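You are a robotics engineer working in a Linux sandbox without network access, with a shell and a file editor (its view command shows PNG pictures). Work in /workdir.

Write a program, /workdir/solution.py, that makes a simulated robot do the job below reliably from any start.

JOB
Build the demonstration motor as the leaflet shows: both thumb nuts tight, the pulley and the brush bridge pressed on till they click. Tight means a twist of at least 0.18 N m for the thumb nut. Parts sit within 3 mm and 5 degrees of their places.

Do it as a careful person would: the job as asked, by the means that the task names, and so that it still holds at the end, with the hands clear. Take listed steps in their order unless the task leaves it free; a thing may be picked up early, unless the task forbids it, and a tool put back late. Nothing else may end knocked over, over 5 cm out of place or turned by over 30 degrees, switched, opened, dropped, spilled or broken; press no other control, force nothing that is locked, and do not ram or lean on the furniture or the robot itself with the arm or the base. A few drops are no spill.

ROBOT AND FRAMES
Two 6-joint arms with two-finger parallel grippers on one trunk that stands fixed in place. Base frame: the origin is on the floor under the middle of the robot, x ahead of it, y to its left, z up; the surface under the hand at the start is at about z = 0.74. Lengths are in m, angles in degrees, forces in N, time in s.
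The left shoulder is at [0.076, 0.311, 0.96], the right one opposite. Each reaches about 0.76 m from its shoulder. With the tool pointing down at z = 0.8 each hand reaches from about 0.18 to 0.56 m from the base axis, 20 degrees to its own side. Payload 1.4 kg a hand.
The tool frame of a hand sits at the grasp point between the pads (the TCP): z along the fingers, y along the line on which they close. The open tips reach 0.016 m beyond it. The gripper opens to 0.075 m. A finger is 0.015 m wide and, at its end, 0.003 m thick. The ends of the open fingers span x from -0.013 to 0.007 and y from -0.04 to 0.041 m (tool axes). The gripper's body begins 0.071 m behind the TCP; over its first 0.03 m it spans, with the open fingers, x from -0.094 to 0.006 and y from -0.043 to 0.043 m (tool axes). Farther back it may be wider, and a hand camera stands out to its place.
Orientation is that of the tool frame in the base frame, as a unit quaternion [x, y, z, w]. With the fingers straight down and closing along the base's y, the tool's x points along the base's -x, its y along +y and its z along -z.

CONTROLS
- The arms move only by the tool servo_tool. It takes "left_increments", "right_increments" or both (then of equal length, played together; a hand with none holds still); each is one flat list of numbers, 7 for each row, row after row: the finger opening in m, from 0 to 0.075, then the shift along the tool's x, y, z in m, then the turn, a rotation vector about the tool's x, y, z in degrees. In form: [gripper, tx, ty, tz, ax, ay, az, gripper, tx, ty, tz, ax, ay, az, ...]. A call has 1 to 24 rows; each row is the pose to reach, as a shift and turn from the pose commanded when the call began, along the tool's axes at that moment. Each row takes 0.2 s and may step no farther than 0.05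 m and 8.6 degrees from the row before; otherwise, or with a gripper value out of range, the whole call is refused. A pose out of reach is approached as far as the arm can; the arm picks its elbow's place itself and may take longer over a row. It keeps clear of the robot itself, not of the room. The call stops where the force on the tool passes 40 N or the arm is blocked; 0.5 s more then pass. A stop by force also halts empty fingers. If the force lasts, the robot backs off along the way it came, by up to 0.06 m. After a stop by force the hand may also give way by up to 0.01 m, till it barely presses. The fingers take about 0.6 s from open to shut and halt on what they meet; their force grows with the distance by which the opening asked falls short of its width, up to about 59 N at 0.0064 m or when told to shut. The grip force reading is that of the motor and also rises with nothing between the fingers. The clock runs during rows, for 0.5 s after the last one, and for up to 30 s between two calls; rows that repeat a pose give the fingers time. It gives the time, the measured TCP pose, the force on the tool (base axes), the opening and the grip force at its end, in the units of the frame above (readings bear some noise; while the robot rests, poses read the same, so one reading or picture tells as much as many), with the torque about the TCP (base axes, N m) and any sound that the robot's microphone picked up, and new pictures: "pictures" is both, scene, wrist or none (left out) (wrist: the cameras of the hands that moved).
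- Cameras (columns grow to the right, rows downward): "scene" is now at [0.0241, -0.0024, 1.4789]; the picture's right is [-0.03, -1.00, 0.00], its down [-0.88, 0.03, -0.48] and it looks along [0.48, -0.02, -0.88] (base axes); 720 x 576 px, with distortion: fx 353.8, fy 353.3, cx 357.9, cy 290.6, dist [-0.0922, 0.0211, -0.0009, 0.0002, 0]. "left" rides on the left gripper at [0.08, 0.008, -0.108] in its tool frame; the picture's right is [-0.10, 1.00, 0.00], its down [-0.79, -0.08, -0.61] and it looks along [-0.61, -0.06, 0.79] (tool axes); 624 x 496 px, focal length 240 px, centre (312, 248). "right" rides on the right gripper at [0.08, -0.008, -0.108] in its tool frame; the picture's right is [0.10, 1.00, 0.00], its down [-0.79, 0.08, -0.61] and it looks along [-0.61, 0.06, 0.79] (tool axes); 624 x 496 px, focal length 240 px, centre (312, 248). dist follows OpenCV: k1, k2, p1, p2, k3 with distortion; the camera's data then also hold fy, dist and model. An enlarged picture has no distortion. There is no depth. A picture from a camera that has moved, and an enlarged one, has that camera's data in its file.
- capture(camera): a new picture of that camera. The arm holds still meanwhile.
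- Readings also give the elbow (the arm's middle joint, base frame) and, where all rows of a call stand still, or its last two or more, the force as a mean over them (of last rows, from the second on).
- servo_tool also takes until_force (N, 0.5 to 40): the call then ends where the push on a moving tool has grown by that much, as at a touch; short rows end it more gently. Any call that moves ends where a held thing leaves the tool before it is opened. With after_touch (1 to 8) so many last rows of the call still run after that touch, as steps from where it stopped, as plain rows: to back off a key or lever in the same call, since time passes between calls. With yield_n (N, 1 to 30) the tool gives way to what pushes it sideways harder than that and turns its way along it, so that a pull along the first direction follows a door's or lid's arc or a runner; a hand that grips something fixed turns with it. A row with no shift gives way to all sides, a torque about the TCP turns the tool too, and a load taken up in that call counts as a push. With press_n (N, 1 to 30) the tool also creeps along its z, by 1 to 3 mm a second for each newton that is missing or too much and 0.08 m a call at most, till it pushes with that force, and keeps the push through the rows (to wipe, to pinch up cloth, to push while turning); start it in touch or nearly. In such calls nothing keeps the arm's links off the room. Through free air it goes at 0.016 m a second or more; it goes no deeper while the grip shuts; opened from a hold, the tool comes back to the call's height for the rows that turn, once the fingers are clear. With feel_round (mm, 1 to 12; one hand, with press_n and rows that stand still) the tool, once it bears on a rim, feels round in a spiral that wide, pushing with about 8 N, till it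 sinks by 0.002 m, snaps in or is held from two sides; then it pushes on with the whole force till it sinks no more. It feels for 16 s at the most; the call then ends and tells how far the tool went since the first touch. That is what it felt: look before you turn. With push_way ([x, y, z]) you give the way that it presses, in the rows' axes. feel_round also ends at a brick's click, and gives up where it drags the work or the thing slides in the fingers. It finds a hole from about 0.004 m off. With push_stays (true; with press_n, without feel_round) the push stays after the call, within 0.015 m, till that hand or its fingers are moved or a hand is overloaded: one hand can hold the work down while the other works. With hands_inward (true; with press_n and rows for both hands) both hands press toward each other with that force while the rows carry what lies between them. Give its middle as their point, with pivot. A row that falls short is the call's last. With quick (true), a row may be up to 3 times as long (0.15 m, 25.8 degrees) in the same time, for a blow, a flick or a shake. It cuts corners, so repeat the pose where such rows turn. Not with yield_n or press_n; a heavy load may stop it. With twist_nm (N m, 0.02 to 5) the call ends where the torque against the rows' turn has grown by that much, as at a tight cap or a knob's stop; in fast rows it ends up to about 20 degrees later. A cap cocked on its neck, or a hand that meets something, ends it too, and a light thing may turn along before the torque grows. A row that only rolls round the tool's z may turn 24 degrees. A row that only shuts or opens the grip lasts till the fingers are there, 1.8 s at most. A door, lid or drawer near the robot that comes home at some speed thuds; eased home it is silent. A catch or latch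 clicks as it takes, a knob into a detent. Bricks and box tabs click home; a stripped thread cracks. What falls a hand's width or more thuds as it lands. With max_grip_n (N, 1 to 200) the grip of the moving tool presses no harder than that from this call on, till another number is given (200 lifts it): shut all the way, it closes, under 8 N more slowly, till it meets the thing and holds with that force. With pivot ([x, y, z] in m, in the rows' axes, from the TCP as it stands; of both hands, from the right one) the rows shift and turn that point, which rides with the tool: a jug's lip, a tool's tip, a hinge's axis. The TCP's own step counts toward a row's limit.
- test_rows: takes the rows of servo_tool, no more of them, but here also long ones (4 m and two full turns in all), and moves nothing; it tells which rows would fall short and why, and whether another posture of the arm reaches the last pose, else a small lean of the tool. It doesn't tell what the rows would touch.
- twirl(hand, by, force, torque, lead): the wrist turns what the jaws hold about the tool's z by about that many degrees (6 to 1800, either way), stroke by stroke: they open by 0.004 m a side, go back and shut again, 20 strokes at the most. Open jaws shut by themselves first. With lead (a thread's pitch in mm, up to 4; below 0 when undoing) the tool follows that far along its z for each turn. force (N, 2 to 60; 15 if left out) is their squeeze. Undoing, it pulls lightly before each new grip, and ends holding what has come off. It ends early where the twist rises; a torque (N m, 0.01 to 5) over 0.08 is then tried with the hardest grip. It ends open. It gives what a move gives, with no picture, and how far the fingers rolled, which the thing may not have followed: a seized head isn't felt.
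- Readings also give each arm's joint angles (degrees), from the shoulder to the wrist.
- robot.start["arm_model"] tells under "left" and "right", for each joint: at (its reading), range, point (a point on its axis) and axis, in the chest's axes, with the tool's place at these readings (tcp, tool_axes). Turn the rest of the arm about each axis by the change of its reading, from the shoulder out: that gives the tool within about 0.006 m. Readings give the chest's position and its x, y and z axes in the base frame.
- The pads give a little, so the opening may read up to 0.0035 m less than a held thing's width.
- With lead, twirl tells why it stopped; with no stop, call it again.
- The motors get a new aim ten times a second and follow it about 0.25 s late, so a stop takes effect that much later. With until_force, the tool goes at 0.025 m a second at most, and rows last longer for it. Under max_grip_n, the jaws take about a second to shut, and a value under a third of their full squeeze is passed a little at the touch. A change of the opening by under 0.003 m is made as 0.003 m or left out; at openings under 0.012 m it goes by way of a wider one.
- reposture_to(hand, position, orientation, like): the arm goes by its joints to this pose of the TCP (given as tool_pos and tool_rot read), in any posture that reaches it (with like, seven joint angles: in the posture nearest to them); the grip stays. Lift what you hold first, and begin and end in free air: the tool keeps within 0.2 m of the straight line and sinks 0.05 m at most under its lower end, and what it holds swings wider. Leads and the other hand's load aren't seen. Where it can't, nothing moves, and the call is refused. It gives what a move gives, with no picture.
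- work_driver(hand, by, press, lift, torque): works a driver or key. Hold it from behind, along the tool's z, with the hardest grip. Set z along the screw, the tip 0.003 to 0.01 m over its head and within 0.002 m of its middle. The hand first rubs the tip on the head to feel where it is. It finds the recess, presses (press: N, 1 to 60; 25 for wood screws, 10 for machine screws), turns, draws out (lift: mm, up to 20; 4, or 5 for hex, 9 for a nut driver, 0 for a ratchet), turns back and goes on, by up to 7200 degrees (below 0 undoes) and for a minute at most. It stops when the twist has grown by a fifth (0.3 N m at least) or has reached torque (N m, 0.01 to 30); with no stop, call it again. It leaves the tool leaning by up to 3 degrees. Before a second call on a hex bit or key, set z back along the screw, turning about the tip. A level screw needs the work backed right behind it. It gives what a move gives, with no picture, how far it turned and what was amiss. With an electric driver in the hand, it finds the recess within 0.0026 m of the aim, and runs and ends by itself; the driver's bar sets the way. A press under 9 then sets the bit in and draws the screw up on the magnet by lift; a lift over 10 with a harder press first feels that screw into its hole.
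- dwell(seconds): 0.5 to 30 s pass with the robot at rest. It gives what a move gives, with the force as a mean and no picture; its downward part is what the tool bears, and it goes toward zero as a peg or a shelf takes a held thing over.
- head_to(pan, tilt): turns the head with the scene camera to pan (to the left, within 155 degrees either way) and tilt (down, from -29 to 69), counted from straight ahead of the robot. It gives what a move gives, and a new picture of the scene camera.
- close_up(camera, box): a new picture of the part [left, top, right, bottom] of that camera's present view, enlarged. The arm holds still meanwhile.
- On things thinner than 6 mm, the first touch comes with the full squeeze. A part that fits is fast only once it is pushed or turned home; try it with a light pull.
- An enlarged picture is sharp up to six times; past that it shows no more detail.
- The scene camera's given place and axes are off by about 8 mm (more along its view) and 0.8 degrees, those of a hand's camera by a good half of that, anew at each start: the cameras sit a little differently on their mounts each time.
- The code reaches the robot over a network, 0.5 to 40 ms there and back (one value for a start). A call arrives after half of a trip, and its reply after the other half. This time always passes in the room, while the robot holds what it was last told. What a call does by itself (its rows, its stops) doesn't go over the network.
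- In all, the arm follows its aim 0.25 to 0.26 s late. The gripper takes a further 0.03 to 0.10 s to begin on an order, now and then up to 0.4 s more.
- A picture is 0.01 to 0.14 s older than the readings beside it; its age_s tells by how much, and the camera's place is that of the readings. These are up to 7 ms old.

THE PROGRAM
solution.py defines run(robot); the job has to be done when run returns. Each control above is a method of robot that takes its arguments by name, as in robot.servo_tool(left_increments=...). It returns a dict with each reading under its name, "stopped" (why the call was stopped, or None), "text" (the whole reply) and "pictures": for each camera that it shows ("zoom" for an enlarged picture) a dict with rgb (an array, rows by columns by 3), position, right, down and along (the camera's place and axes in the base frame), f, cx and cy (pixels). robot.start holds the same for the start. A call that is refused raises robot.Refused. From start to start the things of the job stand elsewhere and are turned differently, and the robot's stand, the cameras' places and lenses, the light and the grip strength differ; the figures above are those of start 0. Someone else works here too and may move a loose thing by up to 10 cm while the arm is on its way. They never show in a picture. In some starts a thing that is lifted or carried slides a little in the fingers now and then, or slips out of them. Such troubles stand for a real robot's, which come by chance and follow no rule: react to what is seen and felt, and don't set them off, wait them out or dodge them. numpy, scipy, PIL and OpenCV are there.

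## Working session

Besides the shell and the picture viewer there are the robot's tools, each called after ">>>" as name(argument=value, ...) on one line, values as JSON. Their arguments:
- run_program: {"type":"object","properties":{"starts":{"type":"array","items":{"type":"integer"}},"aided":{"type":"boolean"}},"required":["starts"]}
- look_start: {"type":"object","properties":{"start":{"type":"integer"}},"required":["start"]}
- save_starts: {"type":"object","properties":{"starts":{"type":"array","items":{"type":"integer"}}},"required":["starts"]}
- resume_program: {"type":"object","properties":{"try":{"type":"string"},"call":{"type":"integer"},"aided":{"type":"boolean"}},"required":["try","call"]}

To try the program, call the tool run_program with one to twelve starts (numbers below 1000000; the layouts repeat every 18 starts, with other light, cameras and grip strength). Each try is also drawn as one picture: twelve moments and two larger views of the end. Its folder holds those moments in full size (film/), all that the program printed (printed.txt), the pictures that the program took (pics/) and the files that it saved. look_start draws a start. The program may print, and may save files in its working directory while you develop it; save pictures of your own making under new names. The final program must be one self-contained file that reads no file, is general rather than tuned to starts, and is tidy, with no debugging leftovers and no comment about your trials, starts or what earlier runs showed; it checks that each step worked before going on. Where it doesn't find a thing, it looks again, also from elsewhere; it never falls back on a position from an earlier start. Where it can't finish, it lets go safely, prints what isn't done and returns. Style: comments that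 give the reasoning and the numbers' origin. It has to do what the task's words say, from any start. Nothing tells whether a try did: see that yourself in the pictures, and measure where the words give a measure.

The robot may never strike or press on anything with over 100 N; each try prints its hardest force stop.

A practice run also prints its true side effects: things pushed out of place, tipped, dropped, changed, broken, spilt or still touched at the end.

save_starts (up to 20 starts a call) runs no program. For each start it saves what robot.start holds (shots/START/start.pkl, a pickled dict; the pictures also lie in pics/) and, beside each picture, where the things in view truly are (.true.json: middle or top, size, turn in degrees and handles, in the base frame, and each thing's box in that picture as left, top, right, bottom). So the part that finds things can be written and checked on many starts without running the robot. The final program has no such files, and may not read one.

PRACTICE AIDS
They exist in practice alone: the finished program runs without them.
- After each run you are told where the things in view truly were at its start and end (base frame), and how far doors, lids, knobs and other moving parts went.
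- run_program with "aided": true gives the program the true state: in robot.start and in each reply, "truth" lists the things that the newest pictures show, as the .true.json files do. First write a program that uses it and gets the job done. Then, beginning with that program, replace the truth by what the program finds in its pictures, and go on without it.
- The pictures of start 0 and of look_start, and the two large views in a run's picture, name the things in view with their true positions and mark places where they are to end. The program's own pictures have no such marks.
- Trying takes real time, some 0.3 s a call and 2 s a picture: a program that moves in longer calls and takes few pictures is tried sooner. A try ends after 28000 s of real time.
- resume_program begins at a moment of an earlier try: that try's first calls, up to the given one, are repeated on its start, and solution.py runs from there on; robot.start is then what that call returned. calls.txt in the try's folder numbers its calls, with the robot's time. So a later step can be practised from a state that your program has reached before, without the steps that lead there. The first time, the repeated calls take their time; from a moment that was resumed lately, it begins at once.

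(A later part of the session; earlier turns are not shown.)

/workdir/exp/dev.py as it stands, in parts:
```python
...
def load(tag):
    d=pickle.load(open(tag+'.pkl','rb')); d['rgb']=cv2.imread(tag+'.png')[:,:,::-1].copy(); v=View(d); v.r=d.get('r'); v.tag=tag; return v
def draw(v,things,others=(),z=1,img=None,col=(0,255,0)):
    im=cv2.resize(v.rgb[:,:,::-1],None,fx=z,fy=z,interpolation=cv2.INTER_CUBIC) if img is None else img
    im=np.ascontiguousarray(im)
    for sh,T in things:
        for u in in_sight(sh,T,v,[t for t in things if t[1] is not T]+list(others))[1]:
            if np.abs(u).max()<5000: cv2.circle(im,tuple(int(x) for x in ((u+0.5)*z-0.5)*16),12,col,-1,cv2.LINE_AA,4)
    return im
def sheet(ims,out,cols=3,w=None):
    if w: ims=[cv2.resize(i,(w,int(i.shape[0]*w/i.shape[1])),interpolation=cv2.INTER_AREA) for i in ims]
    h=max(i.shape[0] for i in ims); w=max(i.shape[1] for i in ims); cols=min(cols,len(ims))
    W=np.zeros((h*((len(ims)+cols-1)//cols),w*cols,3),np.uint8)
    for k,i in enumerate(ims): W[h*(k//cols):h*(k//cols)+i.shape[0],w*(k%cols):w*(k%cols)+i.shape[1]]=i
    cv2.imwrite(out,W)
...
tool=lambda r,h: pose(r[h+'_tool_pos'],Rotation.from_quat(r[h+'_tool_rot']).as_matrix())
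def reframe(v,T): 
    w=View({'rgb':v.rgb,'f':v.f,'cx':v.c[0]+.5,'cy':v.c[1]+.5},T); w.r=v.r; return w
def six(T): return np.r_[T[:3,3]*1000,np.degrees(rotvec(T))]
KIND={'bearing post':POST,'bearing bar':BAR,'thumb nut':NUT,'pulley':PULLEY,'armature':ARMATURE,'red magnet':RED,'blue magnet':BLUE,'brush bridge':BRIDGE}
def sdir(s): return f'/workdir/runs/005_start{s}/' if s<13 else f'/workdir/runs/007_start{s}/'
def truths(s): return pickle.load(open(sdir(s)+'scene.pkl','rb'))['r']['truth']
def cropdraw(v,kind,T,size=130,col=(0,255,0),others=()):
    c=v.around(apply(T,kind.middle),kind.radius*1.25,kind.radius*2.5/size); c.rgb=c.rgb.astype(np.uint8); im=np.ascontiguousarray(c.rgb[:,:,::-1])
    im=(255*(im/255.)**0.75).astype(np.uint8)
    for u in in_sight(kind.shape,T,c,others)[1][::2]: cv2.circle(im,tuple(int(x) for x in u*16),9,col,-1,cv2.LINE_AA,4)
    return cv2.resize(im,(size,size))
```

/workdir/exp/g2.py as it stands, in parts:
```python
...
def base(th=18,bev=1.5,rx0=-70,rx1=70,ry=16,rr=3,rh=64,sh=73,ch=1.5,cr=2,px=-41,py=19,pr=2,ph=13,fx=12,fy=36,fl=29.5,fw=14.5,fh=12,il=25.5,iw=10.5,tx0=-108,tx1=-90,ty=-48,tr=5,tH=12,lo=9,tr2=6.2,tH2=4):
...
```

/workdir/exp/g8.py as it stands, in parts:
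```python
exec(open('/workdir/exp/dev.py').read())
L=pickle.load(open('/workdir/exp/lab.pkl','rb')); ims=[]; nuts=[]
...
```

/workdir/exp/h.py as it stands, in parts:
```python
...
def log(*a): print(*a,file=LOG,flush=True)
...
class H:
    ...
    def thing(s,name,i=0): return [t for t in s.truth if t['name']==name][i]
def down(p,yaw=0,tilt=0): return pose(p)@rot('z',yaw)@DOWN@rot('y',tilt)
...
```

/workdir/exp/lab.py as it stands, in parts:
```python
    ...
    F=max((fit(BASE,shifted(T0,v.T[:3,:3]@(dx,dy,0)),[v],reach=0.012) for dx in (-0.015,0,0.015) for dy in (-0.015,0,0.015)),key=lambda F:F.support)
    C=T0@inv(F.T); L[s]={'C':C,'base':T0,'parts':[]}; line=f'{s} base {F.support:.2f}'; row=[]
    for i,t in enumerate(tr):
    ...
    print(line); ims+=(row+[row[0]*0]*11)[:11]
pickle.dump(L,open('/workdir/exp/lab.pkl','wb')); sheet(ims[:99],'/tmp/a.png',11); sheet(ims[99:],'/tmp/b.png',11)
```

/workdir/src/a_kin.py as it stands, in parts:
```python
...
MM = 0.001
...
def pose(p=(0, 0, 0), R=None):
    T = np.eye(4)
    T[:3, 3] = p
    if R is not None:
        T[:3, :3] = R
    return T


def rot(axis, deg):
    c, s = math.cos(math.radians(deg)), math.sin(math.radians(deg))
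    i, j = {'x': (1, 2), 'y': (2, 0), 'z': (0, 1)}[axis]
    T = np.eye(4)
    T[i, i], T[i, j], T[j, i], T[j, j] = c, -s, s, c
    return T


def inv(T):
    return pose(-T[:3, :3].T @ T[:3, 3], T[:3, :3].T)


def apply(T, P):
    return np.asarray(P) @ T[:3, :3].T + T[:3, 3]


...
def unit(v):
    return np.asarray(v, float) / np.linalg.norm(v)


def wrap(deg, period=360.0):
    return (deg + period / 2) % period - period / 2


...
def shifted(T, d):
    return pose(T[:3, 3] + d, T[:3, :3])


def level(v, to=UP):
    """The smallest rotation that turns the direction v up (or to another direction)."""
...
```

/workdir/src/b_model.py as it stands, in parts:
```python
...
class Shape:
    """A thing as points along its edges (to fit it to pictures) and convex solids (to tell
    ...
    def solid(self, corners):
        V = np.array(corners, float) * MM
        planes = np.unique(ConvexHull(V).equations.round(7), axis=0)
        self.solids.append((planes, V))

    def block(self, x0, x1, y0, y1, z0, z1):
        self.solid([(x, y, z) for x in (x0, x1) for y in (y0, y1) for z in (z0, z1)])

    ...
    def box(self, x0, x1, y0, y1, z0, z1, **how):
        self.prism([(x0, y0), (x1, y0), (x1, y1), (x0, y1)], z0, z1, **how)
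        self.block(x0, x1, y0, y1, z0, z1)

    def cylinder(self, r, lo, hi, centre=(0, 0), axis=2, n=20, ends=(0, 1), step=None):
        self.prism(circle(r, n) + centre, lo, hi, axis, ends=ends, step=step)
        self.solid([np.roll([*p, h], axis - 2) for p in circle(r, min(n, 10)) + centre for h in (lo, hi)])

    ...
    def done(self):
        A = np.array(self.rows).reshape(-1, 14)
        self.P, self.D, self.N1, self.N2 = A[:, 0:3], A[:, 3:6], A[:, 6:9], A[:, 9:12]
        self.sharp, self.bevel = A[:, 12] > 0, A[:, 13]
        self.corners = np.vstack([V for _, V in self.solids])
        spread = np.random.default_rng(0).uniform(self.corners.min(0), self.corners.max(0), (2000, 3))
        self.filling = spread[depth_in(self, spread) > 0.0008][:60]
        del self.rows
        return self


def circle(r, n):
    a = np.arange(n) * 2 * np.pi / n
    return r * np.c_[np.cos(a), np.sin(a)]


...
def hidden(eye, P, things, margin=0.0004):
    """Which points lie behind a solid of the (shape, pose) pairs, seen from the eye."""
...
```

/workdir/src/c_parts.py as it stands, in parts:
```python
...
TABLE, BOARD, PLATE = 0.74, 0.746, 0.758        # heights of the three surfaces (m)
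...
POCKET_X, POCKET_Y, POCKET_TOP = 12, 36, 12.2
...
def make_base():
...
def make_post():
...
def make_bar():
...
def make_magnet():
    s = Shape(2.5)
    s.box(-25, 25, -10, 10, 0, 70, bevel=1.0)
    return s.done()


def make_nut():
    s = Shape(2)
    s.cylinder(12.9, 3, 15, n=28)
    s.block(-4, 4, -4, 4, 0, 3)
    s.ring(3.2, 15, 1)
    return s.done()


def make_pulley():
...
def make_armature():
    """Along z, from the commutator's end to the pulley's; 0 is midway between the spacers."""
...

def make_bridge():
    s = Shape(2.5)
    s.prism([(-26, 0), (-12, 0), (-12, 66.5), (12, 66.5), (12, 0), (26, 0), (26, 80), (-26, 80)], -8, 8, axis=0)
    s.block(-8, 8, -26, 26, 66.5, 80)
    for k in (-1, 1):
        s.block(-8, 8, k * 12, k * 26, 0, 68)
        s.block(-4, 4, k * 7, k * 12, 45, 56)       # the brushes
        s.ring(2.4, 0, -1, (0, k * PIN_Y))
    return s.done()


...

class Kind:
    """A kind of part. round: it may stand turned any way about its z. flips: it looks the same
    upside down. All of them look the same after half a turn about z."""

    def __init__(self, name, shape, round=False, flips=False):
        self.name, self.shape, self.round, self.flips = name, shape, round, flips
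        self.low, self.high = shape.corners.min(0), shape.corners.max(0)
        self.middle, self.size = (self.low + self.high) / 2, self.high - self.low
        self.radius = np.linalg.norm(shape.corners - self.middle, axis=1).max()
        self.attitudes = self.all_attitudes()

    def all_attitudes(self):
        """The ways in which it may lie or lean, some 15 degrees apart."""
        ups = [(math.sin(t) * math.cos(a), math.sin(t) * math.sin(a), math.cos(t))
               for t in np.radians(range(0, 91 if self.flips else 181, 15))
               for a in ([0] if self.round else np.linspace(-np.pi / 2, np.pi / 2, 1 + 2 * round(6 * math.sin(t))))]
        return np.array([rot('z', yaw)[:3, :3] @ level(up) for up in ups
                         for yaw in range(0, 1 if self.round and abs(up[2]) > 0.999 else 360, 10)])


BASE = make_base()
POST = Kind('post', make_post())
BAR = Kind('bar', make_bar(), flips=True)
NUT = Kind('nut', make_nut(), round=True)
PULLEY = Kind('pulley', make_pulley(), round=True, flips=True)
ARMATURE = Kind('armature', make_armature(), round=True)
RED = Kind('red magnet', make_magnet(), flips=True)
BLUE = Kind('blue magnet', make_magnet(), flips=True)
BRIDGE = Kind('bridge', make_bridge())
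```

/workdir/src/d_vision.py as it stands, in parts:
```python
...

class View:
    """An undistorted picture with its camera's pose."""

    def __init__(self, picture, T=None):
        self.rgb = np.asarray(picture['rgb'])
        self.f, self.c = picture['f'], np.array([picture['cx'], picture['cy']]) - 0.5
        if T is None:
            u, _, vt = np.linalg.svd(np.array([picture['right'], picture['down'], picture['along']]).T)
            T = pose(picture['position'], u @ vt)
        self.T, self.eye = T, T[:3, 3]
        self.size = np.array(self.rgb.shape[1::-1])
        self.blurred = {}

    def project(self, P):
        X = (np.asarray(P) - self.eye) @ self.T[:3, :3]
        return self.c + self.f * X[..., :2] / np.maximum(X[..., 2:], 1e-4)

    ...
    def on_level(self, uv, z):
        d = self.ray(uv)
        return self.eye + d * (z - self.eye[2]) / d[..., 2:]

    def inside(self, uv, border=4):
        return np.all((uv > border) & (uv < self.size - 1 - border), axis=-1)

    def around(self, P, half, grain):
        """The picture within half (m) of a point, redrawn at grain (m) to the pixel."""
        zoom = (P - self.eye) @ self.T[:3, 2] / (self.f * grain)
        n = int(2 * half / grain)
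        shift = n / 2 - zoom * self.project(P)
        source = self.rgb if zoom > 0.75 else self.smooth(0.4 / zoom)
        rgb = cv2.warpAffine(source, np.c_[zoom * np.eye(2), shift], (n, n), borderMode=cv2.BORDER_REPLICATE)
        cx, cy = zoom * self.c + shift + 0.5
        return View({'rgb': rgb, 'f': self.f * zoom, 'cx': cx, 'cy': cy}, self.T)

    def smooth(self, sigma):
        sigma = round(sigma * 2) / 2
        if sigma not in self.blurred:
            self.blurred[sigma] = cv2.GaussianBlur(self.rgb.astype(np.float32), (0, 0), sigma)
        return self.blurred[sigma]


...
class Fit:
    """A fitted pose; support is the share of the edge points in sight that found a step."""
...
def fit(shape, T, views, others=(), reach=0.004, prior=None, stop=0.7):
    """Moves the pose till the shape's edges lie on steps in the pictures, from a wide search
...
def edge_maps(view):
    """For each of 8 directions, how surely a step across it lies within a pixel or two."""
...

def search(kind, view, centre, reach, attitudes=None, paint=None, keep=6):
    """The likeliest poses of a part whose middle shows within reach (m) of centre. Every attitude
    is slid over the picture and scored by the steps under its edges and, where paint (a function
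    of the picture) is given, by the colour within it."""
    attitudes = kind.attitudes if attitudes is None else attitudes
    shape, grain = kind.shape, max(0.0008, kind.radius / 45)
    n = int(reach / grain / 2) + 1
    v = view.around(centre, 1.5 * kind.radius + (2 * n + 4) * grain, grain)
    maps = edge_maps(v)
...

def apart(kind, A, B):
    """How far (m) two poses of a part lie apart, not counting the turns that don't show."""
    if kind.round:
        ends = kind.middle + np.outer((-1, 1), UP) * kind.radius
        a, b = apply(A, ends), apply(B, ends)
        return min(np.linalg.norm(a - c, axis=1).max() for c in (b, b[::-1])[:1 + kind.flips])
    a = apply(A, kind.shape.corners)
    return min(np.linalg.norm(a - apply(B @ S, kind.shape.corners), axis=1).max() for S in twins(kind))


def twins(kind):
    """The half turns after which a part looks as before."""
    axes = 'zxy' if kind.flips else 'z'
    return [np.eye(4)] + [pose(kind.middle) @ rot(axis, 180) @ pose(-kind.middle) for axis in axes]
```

View /tmp/a.png

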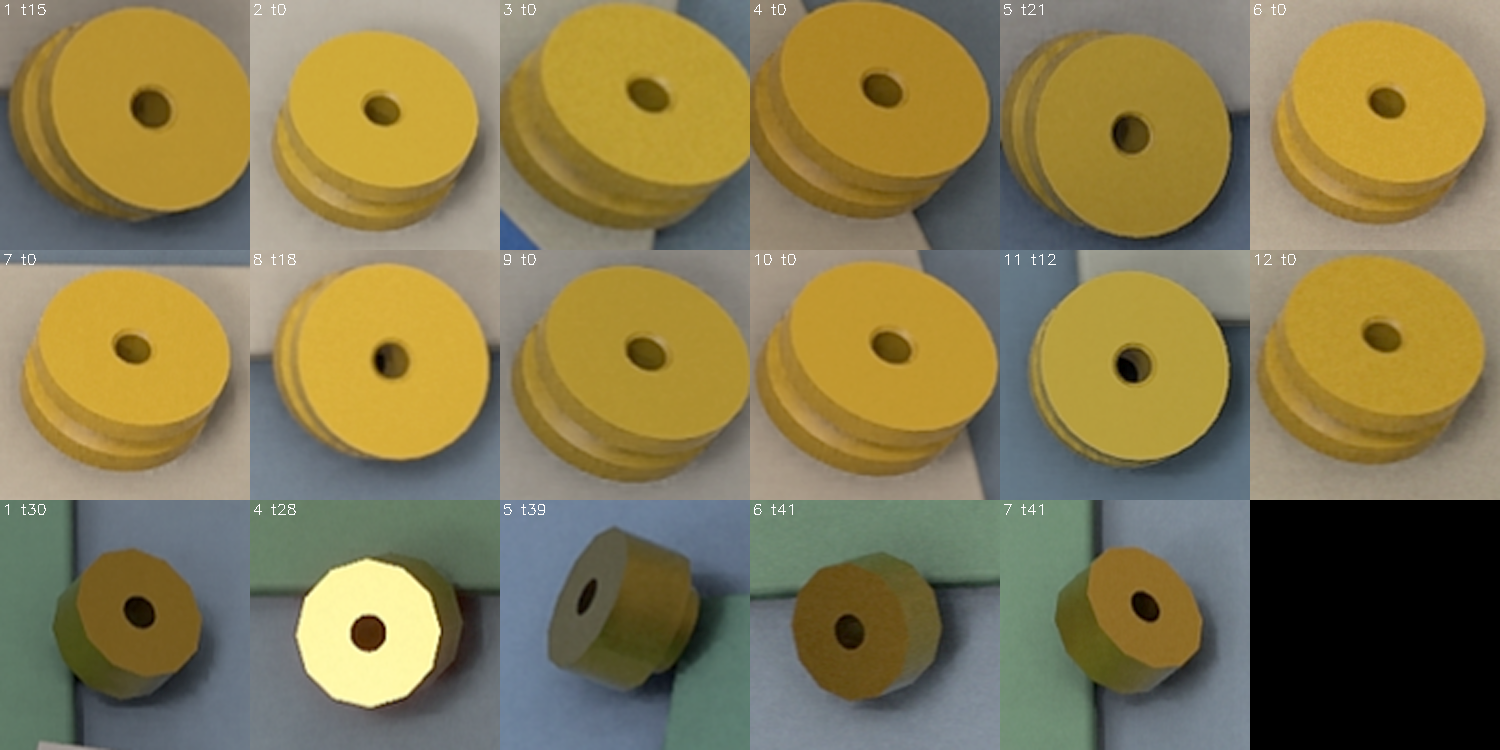

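```bash
cd /workdir; python3 - <<'EOF'
s=open('src/c_parts.py').read()
s=s.replace('''    s.block(-4, 4, -4, 4, 0, 3)\n''','''    s.cylinder(8, 0, 3, ends=(0,))\n''').replace("s.cylinder(12.9, 3, 15, n=28)","s.cylinder(12.8, 3, 15, n=28)")
s=s.replace('''def make_bridge():''','''def make_cradle():
    """The two wooden rests, in the frame of an armature that lies with its x down."""
    s = Shape(6)
    for z in (-70, 70):
        s.box(-3, 30, -20, 20, z - 7, z + 7)
    return s.done()


def make_bridge():''')
a=s.index('class Kind:')
s=s[:a]+'''class Kind:
    """A kind of thing. paint tells its colour from the tones (see tones). round: it may stand
    turned any way about its z. flips: it looks the same upside down. tilts: the angles between
    its z and the vertical at which it may be found."""

    def __init__(self, name, shape, paint, round=False, flips=False, tilts=None):
        self.name, self.shape, self.paint, self.round, self.flips = name, shape, paint, round, flips
        self.low, self.high = shape.corners.min(0), shape.corners.max(0)
        self.middle, self.size = (self.low + self.high) / 2, self.high - self.low
        self.radius = np.linalg.norm(shape.corners - self.middle, axis=1).max()
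        ups = [(math.sin(t) * math.cos(a), math.sin(t) * math.sin(a), math.cos(t))
               for t in np.radians(tilts or range(0, 91 if flips else 181, 15))
               for a in ([0] if round else np.linspace(-np.pi / 2, np.pi / 2, 1 + 2 * int(6 * math.sin(t) + 0.5)))]
        self.attitudes = np.array([rot('z', yaw)[:3, :3] @ level(up) for up in ups
                                   for yaw in range(0, 1 if round and abs(up[2]) > 0.999 else 360, 4 if tilts else 10)])


# The colour limits lie between the clusters that the kit's paints form in the tones.
BASE = Kind('base', make_base(), lambda r, b, v: (abs(r) < 0.12) & (abs(b) < 0.12) & (v > -0.5), tilts=(0,))
POST = Kind('post', make_post(), lambda r, b, v: (v < -0.8) & (r < 0.15) & (abs(b) < 0.3))
BAR = Kind('bar', make_bar(), lambda r, b, v: (abs(r + 0.02) < 0.06) & (abs(b - 0.07) < 0.05) & (v > -0.6) | (v > 0.3) & (b > -0.1),
           flips=True)
NUT = Kind('nut', make_nut(), lambda r, b, v: (b < -0.55) & (r < 0.4) | (v > 0.3) & (b < -0.15), round=True)
PULLEY = Kind('pulley', make_pulley(), lambda r, b, v: (b < -0.8) & (abs(r - 0.22) < 0.15) & (v > -0.5), round=True, flips=True)
ARMATURE = Kind('armature', make_armature(), lambda r, b, v: (r > 0.3) & (b < -0.5) & (r > -0.42 * b) | (v < -0.6) & (b < 0.15) & (r > -0.1),
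                round=True, tilts=(80, 90, 100))
RED = Kind('red magnet', make_magnet(), lambda r, b, v: (r > 0.65) & (b > -0.3), flips=True)
BLUE = Kind('blue magnet', make_magnet(), lambda r, b, v: (r < -0.28) & (b > 0.4), flips=True)
BRIDGE = Kind('bridge', make_bridge(), lambda r, b, v: (abs(r - 0.47) < 0.14) & (abs(b + 0.33) < 0.15) & (v < -0.3))
CRADLE = make_cradle()


def is_table(r, b, v):
    return (abs(r + 0.2) < 0.07) & (abs(b - 0.21) < 0.07) & (v > -0.9)


def is_green_board(r, b, v):
    return (abs(r + 0.37) < 0.07) & (abs(b + 0.13) < 0.07) & (v > -0.9)


def is_cream_board(r, b, v):
    return (abs(r - 0.01) < 0.06) & (abs(b + 0.04) < 0.06) & (v > -0.6)
'''
open('src/c_parts.py','w').write(s)

s=open('src/b_model.py').read()
s=s.replace('''        del self.rows
        return self
''','''        self.sides = {}
        del self.rows
        return self

    def exposed(self, way):
        """Which edge points the shape itself leaves in sight from about this direction."""
        key = tuple(np.rint(4 * way).astype(int))
        if key not in self.sides:
            self.sides[key] = ~hidden(unit(key), self.P, [(self, np.eye(4))])
        return self.sides[key]
''')
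open('src/b_model.py','w').write(s)

s=open('src/d_vision.py').read()
a=s.index('def search('); b=s.index('def apart(')
s=s[:a]+'''def tones(rgb, white):
    """Logarithms of red over green, of blue over green and of brightness, all against the white
    of the base's plate, so that the light's colour and strength drop out."""
    A = np.log((rgb / white + 0.03) / 1.03)
    return A[..., 0] - A[..., 1], A[..., 2] - A[..., 1], A.max(-1)


def covered(view, things):
    """The pixels that the solids of these (shape, pose) pairs cover."""
    mask = np.zeros(view.size[::-1], np.uint8)
    for shape, T in things:
        for _, corners in shape.solids:
            uv = np.clip(view.project(apply(T, corners)), -9000, 9000)
            cv2.fillConvexPoly(mask, cv2.convexHull(np.rint(uv).astype(np.int32)), 1)
    return mask


def search(kind, view, centre, reach, others=(), keep=5):
    """The likeliest poses of a thing whose middle shows within reach (m) of centre. Every
    attitude is slid over the picture and scored by the steps under its edges and the colour
    within it; what the others hide counts neither way."""
    shape, attitudes, grain = kind.shape, kind.attitudes, max(0.0008, kind.radius / 50)
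    n = int(reach / grain / 2) + 1
    v = view.around(centre, 1.4 * kind.radius + (2 * n + 4) * grain, grain)
    painted = kind.paint(*tones(v.smooth(1), view.white)).astype(np.float32)
    maps = np.concatenate([edge_maps(v), cv2.GaussianBlur(painted, (0, 0), 1)[None]])
    maps[:, (covered(v, others) > 0) & (painted == 0)] = 0.3
    slides = np.lib.stride_tricks.sliding_window_view(maps, (4 * n + 1, 4 * n + 1), axis=(1, 2))[..., ::2, ::2]

    def cells(P):
        uv = v.project(centre + (P - kind.middle) @ attitudes.transpose(0, 2, 1))
        return uv, np.clip(np.rint(uv - 2 * n).astype(int), 0, slides.shape[1] - 1)
    some = np.random.default_rng(0).permutation(len(shape.P))[:max(200, 500000 // len(attitudes))]
    to_eye = unit(v.eye - centre) @ attitudes
    a, b = to_eye @ shape.N1[some].T, to_eye @ shape.N2[some].T
    shown = np.where(shape.sharp[some], np.maximum(a, b) > 0.1, a * b < 0)
    weight = np.where(a * b < 0, 1.0, 0.5).astype(np.float32)      # outlines show better than folds
    uv, cell = cells(shape.P[some])
    t = cells(shape.P[some] + 1e-4 * shape.D[some])[0] - uv
    way = np.rint(np.arctan2(t[..., 0], -t[..., 1]) * 8 / np.pi).astype(int) % 8
    within = cells(shape.filling)[1]
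    found = []
    for i, R in enumerate(attitudes):
        k = shown[i] & shape.exposed(to_eye[i])[some]
        score = np.tensordot(weight[i, k], slides[way[i, k], cell[i, k, 1], cell[i, k, 0]], 1) / weight[i, k].sum() ** 0.8
        score *= 0.3 + slides[8, within[i, :, 1], within[i, :, 0]].mean(0)
        row, col = np.unravel_index(score.argmax(), score.shape)
        found.append((score[row, col] * (1.06 if np.abs(R[2]).max() > 0.999 else 1), i, 2 * (col - n), 2 * (row - n)))
    poses = []
    for _, i, du, dv in sorted(found, reverse=True)[:40 * keep]:
        T = pose(v.on_level(v.project(centre) + (du, dv), centre[2]), attitudes[i]) @ pose(-kind.middle)
        if all(apart(kind, T, other) > 0.25 * kind.radius for other in poses):
            poses.append(T)
            if len(poses) == keep:
                break
    return poses


'''+s[b:]
s=s.replace('''    a = apply(A, kind.shape.corners)
    return min(np.linalg.norm(a - apply(B @ S, kind.shape.corners), axis=1).max() for S in twins(kind))''','''    a = apply(A, kind.shape.corners)
    return min(np.linalg.norm(a - apply(B @ S, kind.shape.corners), axis=1).max()
               for S in twins(kind)[:1 if kind is BASE else 4])''')
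s=s.replace('''    def __init__(self, picture, T=None):
        self.rgb = np.asarray(picture['rgb'])''','''    def __init__(self, picture, T=None, white=None):
        self.rgb, self.white = np.asarray(picture['rgb']), white''').replace("'cy': cy}, self.T)","'cy': cy}, self.T, self.white)")
s=s.replace('''        if T is None:
            u, _, vt = np.linalg.svd(np.array([picture['right'], picture['down'], picture['along']]).T)
            T = pose(picture['position'], u @ vt)
        self.T, self.eye = T, T[:3, 3]''','''        self.T = camera_of(picture) if T is None else T
        self.eye = self.T[:3, 3]''')
s=s.replace('''class View:''','''def camera_of(picture):
    u, _, vt = np.linalg.svd(np.array([picture['right'], picture['down'], picture['along']]).T)
    return pose(picture['position'], u @ vt)


class View:''')
open('src/d_vision.py','w').write(s)
EOF
cat > src/e_world.py <<'EOF'


# ---------------------------------------------------------------- what lies on the table

class Thing:
    """A thing with its pose; T is None while it isn't known where it is."""

    def __init__(self, kind):
        self.kind, self.T, self.seat, self.held = kind, None, None, False

    @property
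    def middle(self):
        return apply(self.T, self.kind.middle)

    @property
    def body(self):
        return self.kind.shape, self.T


def top_view(views, grain=0.0012):
    """Pictures from one eye, joined as if that camera looked straight down on the table."""
    eye = views[0].eye
    size = (int(1.4 / grain), int(0.6 / grain))         # y from 0.65 to -0.75, x from 0.76 to 0.16
    f = (eye[2] - TABLE) / grain
    top = View({'rgb': np.zeros((*size[::-1], 3), np.uint8), 'f': f, 'cx': (0.65 - eye[1]) / grain, 'cy': (0.76 - eye[0]) / grain},
               pose(eye, np.array([(0, -1, 0), (-1, 0, 0), (0, 0, -1)]).T), views[0].white)
    rays = top.ray(np.dstack(np.meshgrid(np.arange(size[0]), np.arange(size[1]))))
    best = np.full(size[::-1], -1e9)
    for view in views:
        uv = view.project(eye + rays).astype(np.float32)
        inner = np.minimum(uv, view.size - 1 - uv).min(2)
        use = (inner > best) & (inner > 0)
        top.rgb[use], best[use] = cv2.remap(view.rgb, uv, None, cv2.INTER_CUBIC)[use], inner[use]
    return top


class World:
    def __init__(self):
        self.base = Thing(BASE)
        # Tall things come first, since they may hide the low ones.
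        self.parts = [Thing(k) for k in (ARMATURE, RED, BLUE, POST, POST, BRIDGE, PULLEY, BAR, BAR, NUT, NUT)]
        self.boards, self.cradle, self.leaflet = [], None, None

    def bodies(self, but=()):
        things = [t.body for t in [self.base, *self.parts] if t.T is not None and not t.held and t not in but]
        return things + [b for b in (self.cradle, self.leaflet) if b]

    def ground(self, P, plate=True):
        """The height of the table, a board or the base's plate under these points."""
        z = np.full(len(P), TABLE)
        slabs = [(shape.corners.max(0), T, BOARD) for shape, T in self.boards]
        if plate and self.base.T is not None:
            slabs.append((BASE.high, self.base.T, PLATE))
        for half, T, height in slabs:
            z[np.all(np.abs(apply(inv(T), P)[:, :2]) < half[:2], axis=1)] = height
        return z

    def rested(self, kind, T, eye):
        """The pose, moved along the line of sight till the thing rests on what is under it: one
        picture tells a thing's direction well, but its distance badly."""
        if kind is BASE:
            return shifted(T, (T[:3, 3] - eye) * (PLATE - T[2, 3]) / (T[2, 3] - eye[2]))
        for _ in range(2):
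            P, ray = apply(T, kind.shape.P), apply(T, kind.middle) - eye
            # Points within 2 mm of a board's edge may as well lie beside it.
            under = np.min([self.ground(P + d) for d in np.c_[circle(0.002, 4), np.zeros(4)]], axis=0)
            lift = (under - P[:, 2]).max()
            if kind is ARMATURE and abs(T[2, 2]) < 0.05 and under.max() == BOARD:
                lift = BOARD + 0.030 - T[2, 3]          # its axis in the cradle
            T = shifted(T, ray * lift / ray[2])
        return T

    def refine(self, thing, T, view, reach=0.004, others=None):
        others = self.bodies([thing]) if others is None else others
        for _ in range(2):
            T = self.rested(thing.kind, T, view.eye)
            found = fit(thing.kind.shape, T, [view], others, reach, (T, (0.01, 0.01, 0.002, 10, 10, 10)))
            T, reach = found.T, 0.002
            if found.support < 0.4:
                break
        return self.judge(thing.kind, found, view, others)

    @staticmethod
    def judge(kind, found, view, others):
        """Lowers a fit's support where little of the thing is in sight or its colour is wrong."""
        P = apply(found.T, kind.shape.filling)
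        uv = view.project(P)
        seen = view.inside(uv) & ~hidden(view.eye, P, others)
        colour = view.smooth(1)[tuple(uv[seen].astype(int).T[::-1])]
        share = kind.paint(*tones(colour, view.white)).mean() if seen.any() else 0.0
        found.support *= min(1.0, 0.6 + share) * min(1.0, 0.4 + 1.5 * seen.mean())
        if kind is BASE:                                # red and blue on the right sides?
            uv = view.project(apply(found.T, [[(x * MM, k * (POCKET_Y + y) * MM, 0.011) for x in range(-10, 36, 5) for y in (-12, 12)]
                                              for k in (-1, 1)]))
            uv = np.clip(uv, 0, view.size - 1).astype(int)
            r, b, _ = tones(view.smooth(1)[uv[..., 1], uv[..., 0]], view.white)
            found.support *= 1.0 if (r - b)[0].mean() > (r - b)[1].mean() + 0.3 else 0.5
        return found

    def near(self, thing, view, centre, reach):
        others = self.bodies([thing])
        fits = [self.refine(thing, T, view, 0.004 + 0.03 * thing.kind.radius, others)
                for T in search(thing.kind, view, centre, reach, others)]
        return max(fits, key=lambda found: found.support)

    def find(self, thing, view, tries=4):
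        """The best fit of a thing at the largest patches of its colour that nothing else explains."""
        kind = thing.kind
        height = PLATE if kind is BASE else BOARD + 0.5 * np.median(kind.size)
        px = view.f / np.linalg.norm(view.on_level(view.size / 2, height) - view.eye)
        patch = kind.paint(*tones(view.smooth(1), view.white)).astype(np.uint8)
        patch[cv2.dilate(covered(view, self.bodies([thing])), np.ones((3, 3))) > 0] = 0
        if kind is not ARMATURE:
            patch = cv2.morphologyEx(patch, cv2.MORPH_OPEN, np.ones((max(2, int(0.004 * px)),) * 2))
        spot = self.on_table(view.on_level(np.dstack(np.meshgrid(*map(np.arange, view.size))), height))
        weight = cv2.GaussianBlur((patch * spot).astype(np.float32), (0, 0), 0.4 * np.median(kind.size) * px)
        best = Fit(None)
        for _ in range(tries):
            _, most, _, uv = cv2.minMaxLoc(weight)
            if most < 0.08 or best.support > GOOD_FIT:
                break
            found = self.near(thing, view, view.on_level(uv, height), 0.006 + 0.4 * kind.radius)
            best = max(best, found, key=lambda f: f.support)
            cv2.circle(weight, uv, int(0.9 * kind.radius * px), 0, -1)
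        return best

    @staticmethod
    def on_table(P):
        return (np.abs(P[..., 0] - 0.45) < 0.27) & (np.abs(P[..., 1] + 0.05) < 0.68)

    def find_boards(self, top):
        tone = tones(top.smooth(1), top.white)
        plate = cv2.dilate(covered(top, [b for b in (self.base.body, self.leaflet) if b]), np.ones((7, 7)))
        self.boards = []
        for paint in (is_green_board, is_cream_board):
            mask = cv2.morphologyEx((paint(*tone) & (plate == 0)).astype(np.uint8), cv2.MORPH_OPEN, np.ones((5, 5)))
            count, labels, stats, middles = cv2.connectedComponentsWithStats(mask)
            patches = [i for i in range(1, count) if stats[i, 4] > 300 and self.on_table(top.on_level(middles[i], BOARD))]
            if patches:
                main = max(patches, key=lambda i: stats[i, 4])
                pieces = [i for i in patches if np.linalg.norm(middles[i] - middles[main]) < 150]
                P = top.on_level(np.argwhere(np.isin(labels, pieces))[:, ::-1], BOARD)[:, :2]
                middle, (a, b), angle = cv2.minAreaRect((P / MM).astype(np.float32))
                slab = Shape(10)
                slab.box(-a / 2 - 1.5, a / 2 + 1.5, -b / 2 - 1.5, b / 2 + 1.5, 0, 6)     # blur trims the patch
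                self.boards.append((slab.done(), pose((middle[0] * MM, middle[1] * MM, TABLE)) @ rot('z', angle)))


GOOD_FIT, FAIR_FIT = 0.78, 0.6      # right fits find 0.8 to 0.95 of their edges, wrong ones under 0.6


def plate_white(view, T):
    """The plate's colour, from spots of it that nothing stands on."""
    uv = view.project(apply(T, [(x * MM, y * MM, 0) for x in range(-115, 116, 10) for y in (-58, -40, 40, 58) if abs(x - 12) > 40]))
    uv = uv[view.inside(uv)].astype(int)
    colours = view.smooth(1)[uv[:, 1], uv[:, 0]]
    return np.median(colours[colours.min(1) >= np.median(colours.min(1))], axis=0)


def rough_white(view):
    """The brightest tenth of a picture of the table is plate, cream board and leaflet."""
    colours = view.rgb[::4, ::4].reshape(-1, 3).astype(np.float32)
    return np.median(colours[colours.min(1) > np.percentile(colours.min(1), 92)], axis=0)


def levelling(T, eye):
    """The correction of a camera's pose that puts the base, as it saw it, flat on the table."""
    tilt = pose(eye, level(T[:3, 2])) @ pose(-eye)
    return shifted(tilt, (0, 0, PLATE - (tilt @ T)[2, 3]))
EOF
sed -i 's/^def reframe(v,T): /def reframe(v,T,white=None): /; s/v.c\[1\]+.5},T); w.r/v.c[1]+.5},T,white); w.r/' exp/dev.py
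cat > exp/det.py <<'EOF'
exec(open('/workdir/exp/dev.py').read())
ims=[]; tops=[]
for s in map(int,sys.argv[1:] or range(1,18)):
    t0=time.time(); tr=truths(s); W=World(); ov=[load(sdir(s)+f'over{i}') for i in (0,1)]
    top=top_view(ov); top.white=rough_white(top); F=W.find(W.base,top); line=f'{s} base {F.support:.2f}'
    v=load(sdir(s)+'t0'); F=fit(BASE.shape,F.T,[v],reach=0.008); C=levelling(F.T,v.eye); W.base.T=C@F.T; white=plate_white(v,F.T); line+=f'/{F.support:.2f}'
    top=top_view([reframe(o,C@o.T,white) for o in ov]); W.find_boards(top); row=[]; pairs=[(W.base.T[:3,3],np.r_[tr[0]['centre'][:2],PLATE],'base')]
    for p in W.parts:
        F=W.find(p,top)
        if F.T is None: line+=f' {p.kind.name[:3]} NONE'; continue
        i=min((i for i,t in enumerate(tr) if KIND.get(t['name']) is p.kind),key=lambda i:np.linalg.norm(apply(F.T,p.kind.middle)-tr[i]['centre'])); t=tr[i]
        v=load(sdir(s)+f't{i}'); v=reframe(v,C@v.T,white); G=W.refine(p,F.T,v)
        if G.support<0.85: G=max(G,W.near(p,v,apply(F.T,p.kind.middle),0.012),key=lambda f:f.support)
        p.T=G.T; tilt=np.degrees(np.arccos(G.T[2,2])); te=min(abs(tilt-t['tilt']),abs(180-tilt-t['tilt']) if p.kind.flips else 999)
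        if G.support<0.8 or F.support<0.7 or te>3: line+=f' {p.kind.name[:3]} {F.support:.2f}/{G.support:.2f} {te:.0f}d'
        pairs.append((p.middle,np.array(t['centre']),p.kind.name)); row.append(cropdraw(v,p.kind,G.T,others=W.bodies([p])))
    A=np.array([p[0] for p in pairs]); B=np.array([p[1] for p in pairs]); ok=np.linalg.norm(A-B,axis=1)<0.03; a,b=A[ok,:2]-A[ok,:2].mean(0),B[ok,:2]-B[ok,:2].mean(0)
    ang=np.arctan2((a[:,0]*b[:,1]-a[:,1]*b[:,0]).sum(),(a*b).sum()); E=(apply(rot('z',np.degrees(ang)),A-np.r_[A[ok,:2].mean(0),0])+np.r_[B[ok,:2].mean(0),0]-B)*1000
    print(line,'| yaw %.1f'%np.degrees(ang),'rms',np.sqrt((E[ok]**2).mean(0)).round(1),[(p[2],e.round().tolist()) for p,e in zip(pairs,E) if np.linalg.norm(e)>4],[(np.ptp(b[0].corners,axis=0)[:2]*1000).round().tolist() for b in W.boards],'%.0fs'%(time.time()-t0))
    ims+=(row+[row[0]*0]*11)[:11]; tops.append(draw(top,W.bodies()+W.boards))
sheet(ims[:99],'/tmp/a.png',11); sheet(tops[:8],'/tmp/c.png',2,780)
if len(ims)>99: sheet(ims[99:],'/tmp/b.png',11)
EOF
time python3 exp/det.py
```

```text
1 base 0.23/0.00 arm NONE red NONE blu NONE pos NONE pos NONE bri NONE pul NONE bar NONE bar NONE nut NONE nut NONE | yaw 0.0 rms [nan nan nan] [] [] 7s
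numpy/_core/fromnumeric.py:3860: RuntimeWarning: Mean of empty slice.
  return _methods._mean(a, axis=axis, dtype=dtype,
numpy/_core/_methods.py:144: RuntimeWarning: invalid value encountered in divide
  ret = ret.dtype.type(ret / rcount)
numpy/_core/_methods.py:136: RuntimeWarning: invalid value encountered in divide
  ret = um.true_divide(
/workdir/exp/det.py:17: RuntimeWarning: Mean of empty slice.
  A=np.array([p[0] for p in pairs]); B=np.array([p[1] for p in pairs]); ok=np.linalg.norm(A-B,axis=1)<0.03; a,b=A[ok,:2]-A[ok,:2].mean(0),B[ok,:2]-B[ok,:2].mean(0)
/workdir/exp/det.py:18: RuntimeWarning: Mean of empty slice.
  ang=np.arctan2((a[:,0]*b[:,1]-a[:,1]*b[:,0]).sum(),(a*b).sum()); E=(apply(rot('z',np.degrees(ang)),A-np.r_[A[ok,:2].mean(0),0])+np.r_[B[ok,:2].mean(0),0]-B)*1000
/workdir/exp/det.py:19: RuntimeWarning: Mean of empty slice.
  print(line,'| yaw %.1f'%np.degrees(ang),'rms',np.sqrt((E[ok]**2).mean(0)).round(1),[(p[2],e.round().tolist()) for p,e in zip(pairs,E) if np.linalg.norm(e)>4],[(np.ptp(b[0].corners,axis=0)[:2]*1000).round().tolist() for b in W.boards],'%.0fs'%(time.time()-t0))
Traceback (most recent call last):
  File "/workdir/exp/det.py", line 20, in <module>
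    ims+=(row+[row[0]*0]*11)[:11]; tops.append(draw(top,W.bodies()+W.boards))
               ~~~^^^
IndexError: list index out of range

real	0m9.480s
user	0m8.028s
sys	0m0.535s
```

```bash
cd /workdir; cat > /tmp/t.py <<'EOF'
exec(open('/workdir/exp/dev.py').read())
s=1; W=World(); ov=[load(sdir(s)+f'over{i}') for i in (0,1)]; top=top_view(ov); top.white=rough_white(top); print(top.white,truths(s)[0])
m=BASE.paint(*tones(top.smooth(1),top.white)); im=top.rgb[:,:,::-1].copy(); im[m,1]=255
c=np.array([0.511,-0.082,0.785]); P=search(BASE,top,c,0.06); print([six(T).round() for T in P])
cv2.imwrite('/tmp/a.png',draw(top,[(BASE.shape,P[0])],img=im,col=(0,0,255)))
for T in P: F=W.refine(W.base,T,top,0.008); print(F.support,six(F.T))
EOF
python3 /tmp/t.py
```

```text
[150. 140. 131.] {'name': 'motor base', 'centre': [0.511, -0.082, 0.785], 'size': [0.25, 0.13, 0.091], 'yaw': 171.0, 'tilt': 0, 'foot_top_z': [0.74, 0.831]}
[array([493., -76., 758.,   0.,   0., 172.]), array([493., -76., 758.,   0.,   0.,  -8.]), array([493., -64., 758.,   0.,   0., 160.]), array([ 499.,  -94.,  758.,   -0.,   -0., -176.]), array([488., -88., 758.,   0.,   0.,   4.])]
0.7272103670646053 [497.6031 -76.6863 750.7763  -2.4612   1.5973 170.9522]
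0.29524102141228886 [497.6199 -76.5064 752.1886  -0.7935  -0.6007  -8.8404]
0.1915250264337971 [493.2146 -64.7336 758.5997   0.7226   4.5147 160.5281]
0.4078580174716297 [ 499.8262  -92.9266  757.5587   -0.2835   -2.5212 -176.1019]
0.16625005853283156 [487.4334 -86.5662 758.8677   4.1868   0.9909   3.5846]
```

View /tmp/a.png

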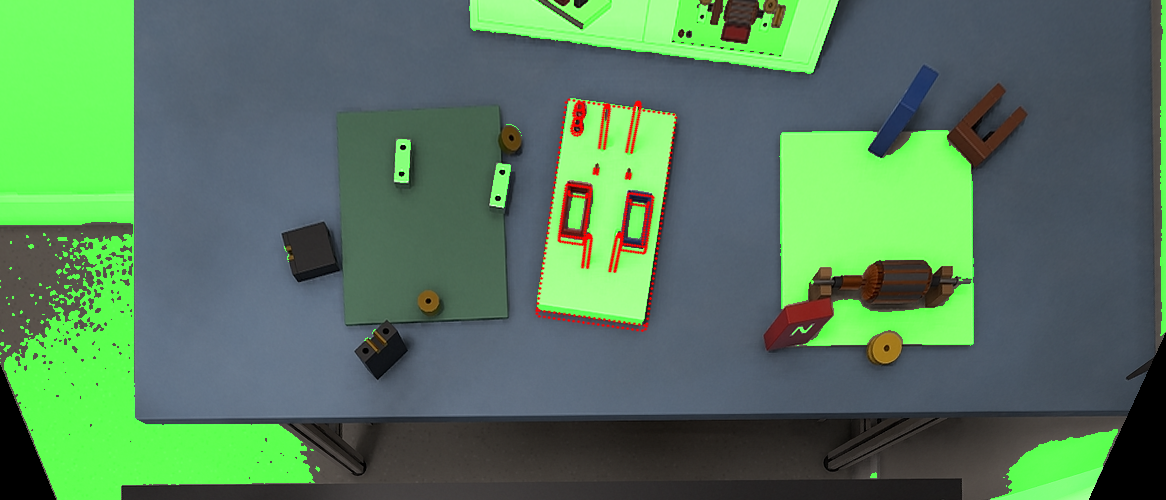

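```bash
cd /workdir; python3 - <<'EOF'
s=open('src/e_world.py').read()
s=s.replace('''    @staticmethod
    def on_table(P):
        return (np.abs(P[..., 0] - 0.45) < 0.27) & (np.abs(P[..., 1] + 0.05) < 0.68)

    def find_boards(self, top):
        tone = tones(top.smooth(1), top.white)
        plate = cv2.dilate(covered(top, [b for b in (self.base.body, self.leaflet) if b]), np.ones((7, 7)))
''','''    def on_table(self, P, margin=0.0):
        return (P[..., :2] @ self.table[:, :2].T + self.table[:, 2]).max(-1) < -margin

    def find_table(self, top):
        mask = cv2.morphologyEx(is_table(*tones(top.smooth(1), top.white)).astype(np.uint8), cv2.MORPH_OPEN, np.ones((7, 7)))
        _, labels, stats, _ = cv2.connectedComponentsWithStats(mask)
        large = np.flatnonzero(stats[1:, 4] > 0.1 * stats[1:, 4].max()) + 1
        hull = cv2.approxPolyDP(cv2.convexHull(cv2.findNonZero(np.isin(labels, large).astype(np.uint8))), 3, True)
        self.table = ConvexHull(top.on_level(hull[:, 0], TABLE)[:, :2]).equations

    def find_leaflet(self, top):
        """The leaflet is the white sheet that runs out of the far side of the top view."""
        mask = BASE.paint(*tones(top.smooth(1.5), top.white)) & (cv2.dilate(covered(top, [self.base.body]), np.ones((7, 7))) == 0)
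        mask &= self.on_table(top.on_level(np.dstack(np.meshgrid(*map(np.arange, top.size))), TABLE), 0.003)
        mask = cv2.morphologyEx(cv2.morphologyEx(mask.astype(np.uint8), cv2.MORPH_OPEN, np.ones((3, 3))), cv2.MORPH_CLOSE, np.ones((5, 5)))
        _, labels, stats, _ = cv2.connectedComponentsWithStats(mask)
        far = [i for i in range(1, len(stats)) if stats[i, 1] < 12 and stats[i, 4] > 500]
        if far:
            hull = top.on_level(cv2.convexHull(cv2.findNonZero(np.isin(labels, far).astype(np.uint8)))[:, 0], TABLE)
            a, b = max(zip(hull, np.roll(hull, 1, 0)), key=lambda ab: abs(ab[0][1] - ab[1][1]) * (ab[0][0] + ab[1][0] < 2 * hull[:, 0].max() - 0.01))
            sheet = Shape(20)                           # 0.42 m wide, 0.265 m tall, leaning back
            sheet.box(0, 190, -215, 215, 0, 2)
            sheet.solid([(x, y, z) for y in (-215, 215) for x, z in ((0, 0), (190, 0), (50, 270), (130, 270))])
            self.leaflet = sheet.done(), pose((a + b) / 2) @ rot('z', wrap(math.degrees(math.atan2(*(b - a)[1::-1])) + 90, 180))

    def find_boards(self, top):
        tone = tones(top.smooth(1), top.white)
        plate = cv2.dilate(covered(top, [b for b in (self.base.body, self.leaflet) if b]), np.ones((7, 7)))
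''')
s=s.replace('''        self.boards, self.cradle, self.leaflet = [], None, None''','''        self.table, self.boards, self.cradle, self.leaflet = None, [], None, None''')
s=s.replace('''(T, (0.01, 0.01, 0.002, 10, 10, 10)))''','''(T, (0.01, 0.01, 0.02 if thing.kind is BASE else 0.002, 10, 10, 10)))''')
s=s.replace('''            T = self.rested(thing.kind, T, view.eye)
            found''','''            T = T if thing.kind is BASE else self.rested(thing.kind, T, view.eye)
            found''')
s=s.replace('''        if kind is BASE:
            return shifted(T, (T[:3, 3] - eye) * (PLATE - T[2, 3]) / (T[2, 3] - eye[2]))
''','')
s=s.replace("height = PLATE if kind is BASE else","height = PLATE + BASE.middle[2] if kind is BASE else")
s=s.replace('''    """The brightest tenth of a picture of the table is plate, cream board and leaflet."""
    colours = view.rgb[::4, ::4].reshape(-1, 3).astype(np.float32)''','''    """The brightest twelfth of the middle of a top view is plate and cream board."""
    h, w = view.rgb.shape[:2]
    colours = view.rgb[h // 4:3 * h // 4:3, w // 4:4 * w // 5:3].reshape(-1, 3).astype(np.float32)''')
s=s.replace("size = (int(1.4 / grain), int(0.6 / grain))         # y from 0.65 to -0.75, x from 0.76 to 0.16","size = (int(1.4 / grain), int(0.7 / grain))         # y from 0.65 to -0.75, x from 0.82 to 0.12").replace("(0.76 - eye[0])","(0.82 - eye[0])")
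open('src/e_world.py','w').write(s)
s=open('exp/det.py').read()
s=s.replace("F=W.find(W.base,top)","W.find_table(top); F=W.find(W.base,top)").replace("W.find_boards(top)","W.find_table(top); W.find_leaflet(top); W.find_boards(top)")
open('exp/det.py','w').write(s)
EOF
time python3 exp/det.py
```

```text
1 base 0.80/0.78 pos 0.88/0.89 179d | yaw -0.3 rms [1.1 1.2 1.1] [] [[258.0, 201.0], [260.0, 233.0]] 17s
2 base 0.87/0.86 pos 0.90/0.87 179d bri 0.87/0.75 11d bar 0.76/0.00 82d bar 0.78/0.00 82d | yaw -0.5 rms [1.7 1.5 2.5] [('armature', [2.0, -2.0, -4.0]), ('post', [2.0, 1.0, -3.0]), ('bridge', [-4.0, 4.0, 5.0]), ('bar', [270.0, -453.0, -2.0]), ('bar', [258.0, -449.0, 9.0])] [[200.0, 260.0], [261.0, 231.0]] 15s
3 base 0.81/0.90 pos 0.89/0.88 179d bri 0.80/0.67 61d | yaw -0.2 rms [1.  0.7 2. ] [('armature', [1.0, -2.0, -4.0]), ('post', [2.0, 1.0, -4.0]), ('bridge', [-37.0, 4.0, 40.0])] [[260.0, 201.0], [232.0, 263.0]] 14s
4 base 0.43/0.62 arm 0.49/0.00 12d red 0.72/0.59 29d blu 0.74/0.61 14d pos 0.39/0.00 151d pos 0.39/0.00 153d bri NONE pul 0.62/0.00 72d bar 0.72/0.00 52d bar 0.72/0.00 57d nut 0.72/0.00 96d nut 0.44/0.00 104d | yaw 0.0 rms [nan nan nan] [] [[49.0, 185.0], [184.0, 314.0]] 25s/workdir/exp/det.py:17: RuntimeWarning: Mean of empty slice.
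  A=np.array([p[0] for p in pairs]); B=np.array([p[1] for p in pairs]); ok=np.linalg.norm(A-B,axis=1)<0.03; a,b=A[ok,:2]-A[ok,:2].mean(0),B[ok,:2]-B[ok,:2].mean(0)
numpy/_core/_methods.py:136: RuntimeWarning: invalid value encountered in divide
  ret = um.true_divide(
/workdir/exp/det.py:18: RuntimeWarning: Mean of empty slice.
  ang=np.arctan2((a[:,0]*b[:,1]-a[:,1]*b[:,0]).sum(),(a*b).sum()); E=(apply(rot('z',np.degrees(ang)),A-np.r_[A[ok,:2].mean(0),0])+np.r_[B[ok,:2].mean(0),0]-B)*1000
/workdir/exp/det.py:19: RuntimeWarning: Mean of empty slice.
  print(line,'| yaw %.1f'%np.degrees(ang),'rms',np.sqrt((E[ok]**2).mean(0)).round(1),[(p[2],e.round().tolist()) for p,e in zip(pairs,E) if np.linalg.norm(e)>4],[(np.ptp(b[0].corners,axis=0)[:2]*1000).round().tolist() for b in W.boards],'%.0fs'%(time.time()-t0))
numpy/_core/fromnumeric.py:3860: RuntimeWarning: Mean of empty slice.
  return _methods._mean(a, axis=axis, dtype=dtype,
numpy/_core/_methods.py:144: RuntimeWarning: invalid value encountered in divide
  ret = ret.dtype.type(ret / rcount)
Traceback (most recent call last):
  File "/workdir/exp/det.py", line 7, in <module>
    top=top_view([reframe(o,C@o.T,white) for o in ov]); W.find_table(top); W.find_leaflet(top); W.find_boards(top); row=[]; pairs=[(W.base.T[:3,3],np.r_[tr[0]['centre'][:2],PLATE],'base')]
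                                                        ~~~~~~~~~~~~^^^^^
  File "/workdir/src/e_world.py", line 131, in find_table
    large = np.flatnonzero(stats[1:, 4] > 0.1 * stats[1:, 4].max()) + 1
                                                ~~~~~~~~~~~~~~~~^^
ValueError: zero-size array to reduction operation maximum which has no identity

real	1m15.179s
user	1m19.305s
sys	0m2.770s
```

```bash
cd /workdir; cat > /tmp/t.py <<'EOF'
exec(open('/workdir/exp/dev.py').read())
ims=[]
for s in (2,4,5,3):
    W=World(); ov=[load(sdir(s)+f'over{i}') for i in (0,1)]; top=top_view(ov); top.white=rough_white(top); W.find_table(top); print(top.white,truths(s)[0])
    tn=tones(top.smooth(1),top.white); im=top.rgb[:,:,::-1].copy(); im[BASE.paint(*tn),1]=255; im[BAR.paint(*tn)]=(255,0,255); im[is_table(*tn),0]=200
    im[~W.on_table(top.on_level(np.dstack(np.meshgrid(*map(np.arange, top.size))), TABLE))]//=3
    o=W.near
    def near(th,v,c,r):
        F=o(th,v,c,r); print('  ',c,F.support,six(F.T)); cv2.circle(im,tuple(map(int,v.project(c))),8,(0,0,255),2); return F
    W.near=near; F=W.find(W.base,top); ims.append(draw(top,[(BASE.shape,F.T)],img=im,col=(0,0,255)))
sheet(ims,'/tmp/a.png',2,780)
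EOF
python3 /tmp/t.py
```

```text
[177. 170. 160.] {'name': 'motor base', 'centre': [0.473, -0.017, 0.785], 'size': [0.25, 0.13, 0.091], 'yaw': -17.0, 'tilt': 0, 'foot_top_z': [0.74, 0.831]}
   [ 0.7715 -0.0291  0.7848] 0.2457726606165006 [832.3882 -50.2472 747.2036  -0.2314  -4.1147  -3.1704]
   [ 0.5054 -0.3256  0.7848] 0.3082977492656137 [ 488.2319 -273.4838  766.4586    1.8344    0.1671 -179.3116]
   [0.4118 0.007  0.7848] 0.8685032770511179 [475.8867  -9.288  759.7782  -0.0038  -0.3466 -16.0673]
[149. 136. 117.] {'name': 'motor base', 'centre': [0.443, -0.008, 0.785], 'size': [0.25, 0.13, 0.091], 'yaw': 167.0, 'tilt': 0, 'foot_top_z': [0.74, 0.831]}
   [ 0.7714 -0.046   0.7848] 0.23045097575336776 [832.0562 -34.5797 770.7417 -10.6057  -6.103   85.4038]
   [ 0.7703 -0.1588  0.7848] 0.21589872995387457 [ 835.123  -145.6641  762.1821    0.7519    8.5749  177.5837]
   [ 0.6587 -0.0472  0.7848] 0.41581548302676313 [ 683.8347 -116.466   768.7297   -3.7215   -0.4149 -106.3851]
   [ 0.6655 -0.2005  0.7848] 0.433059890349631 [ 686.1956 -142.2221  760.1993   -2.0149   -0.3541 -105.1578]
[143. 142. 142.] {'name': 'motor base', 'centre': [0.399, 0.042, 0.785], 'size': [0.25, 0.13, 0.091], 'yaw': -10.0, 'tilt': 0, 'foot_top_z': [0.74, 0.831]}
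   [0.6891 0.0848 0.7848] 0.23796556203563637 [724.1239  60.895  771.1669   0.238    1.2712   7.461 ]
   [ 0.7714 -0.0517  0.7848] 0.23737417627244864 [850.8215 -25.213  747.8622   0.8038  -2.2079 170.37  ]
   [ 0.3678 -0.1622  0.7848] 0.15067997615731918 [ 431.1845 -107.8517  753.8035    4.2252   -0.9937  -98.4229]
   [0.7714 0.2403 0.7848] 0.35803168803359886 [755.0622 183.2668 754.8082  -0.3395   0.7985 -15.3807]
[175. 172. 157.] {'name': 'motor base', 'centre': [0.386, -0.101, 0.785], 'size': [0.25, 0.13, 0.091], 'yaw': -21.0, 'tilt': 0, 'foot_top_z': [0.74, 0.831]}
   [ 0.7715 -0.1317  0.7848] 0.1492178034195359 [ 833.0635  -60.6599  753.8878  -10.4193    0.2    -174.091 ]
   [ 0.7715 -0.0066  0.7848] 0.22182093744946613 [784.8172  10.2252 748.0501   0.6319   0.2757   4.9038]
   [ 0.7703 -0.2445  0.7848] 0.3580385228277052 [ 737.0185 -244.0924  743.853    -0.8894   -2.1963  -88.6104]
   [ 0.3295 -0.0731  0.7848] 0.8071733481538867 [390.5548 -95.8004 744.3612  -0.0493  -0.41   -20.9724]
```

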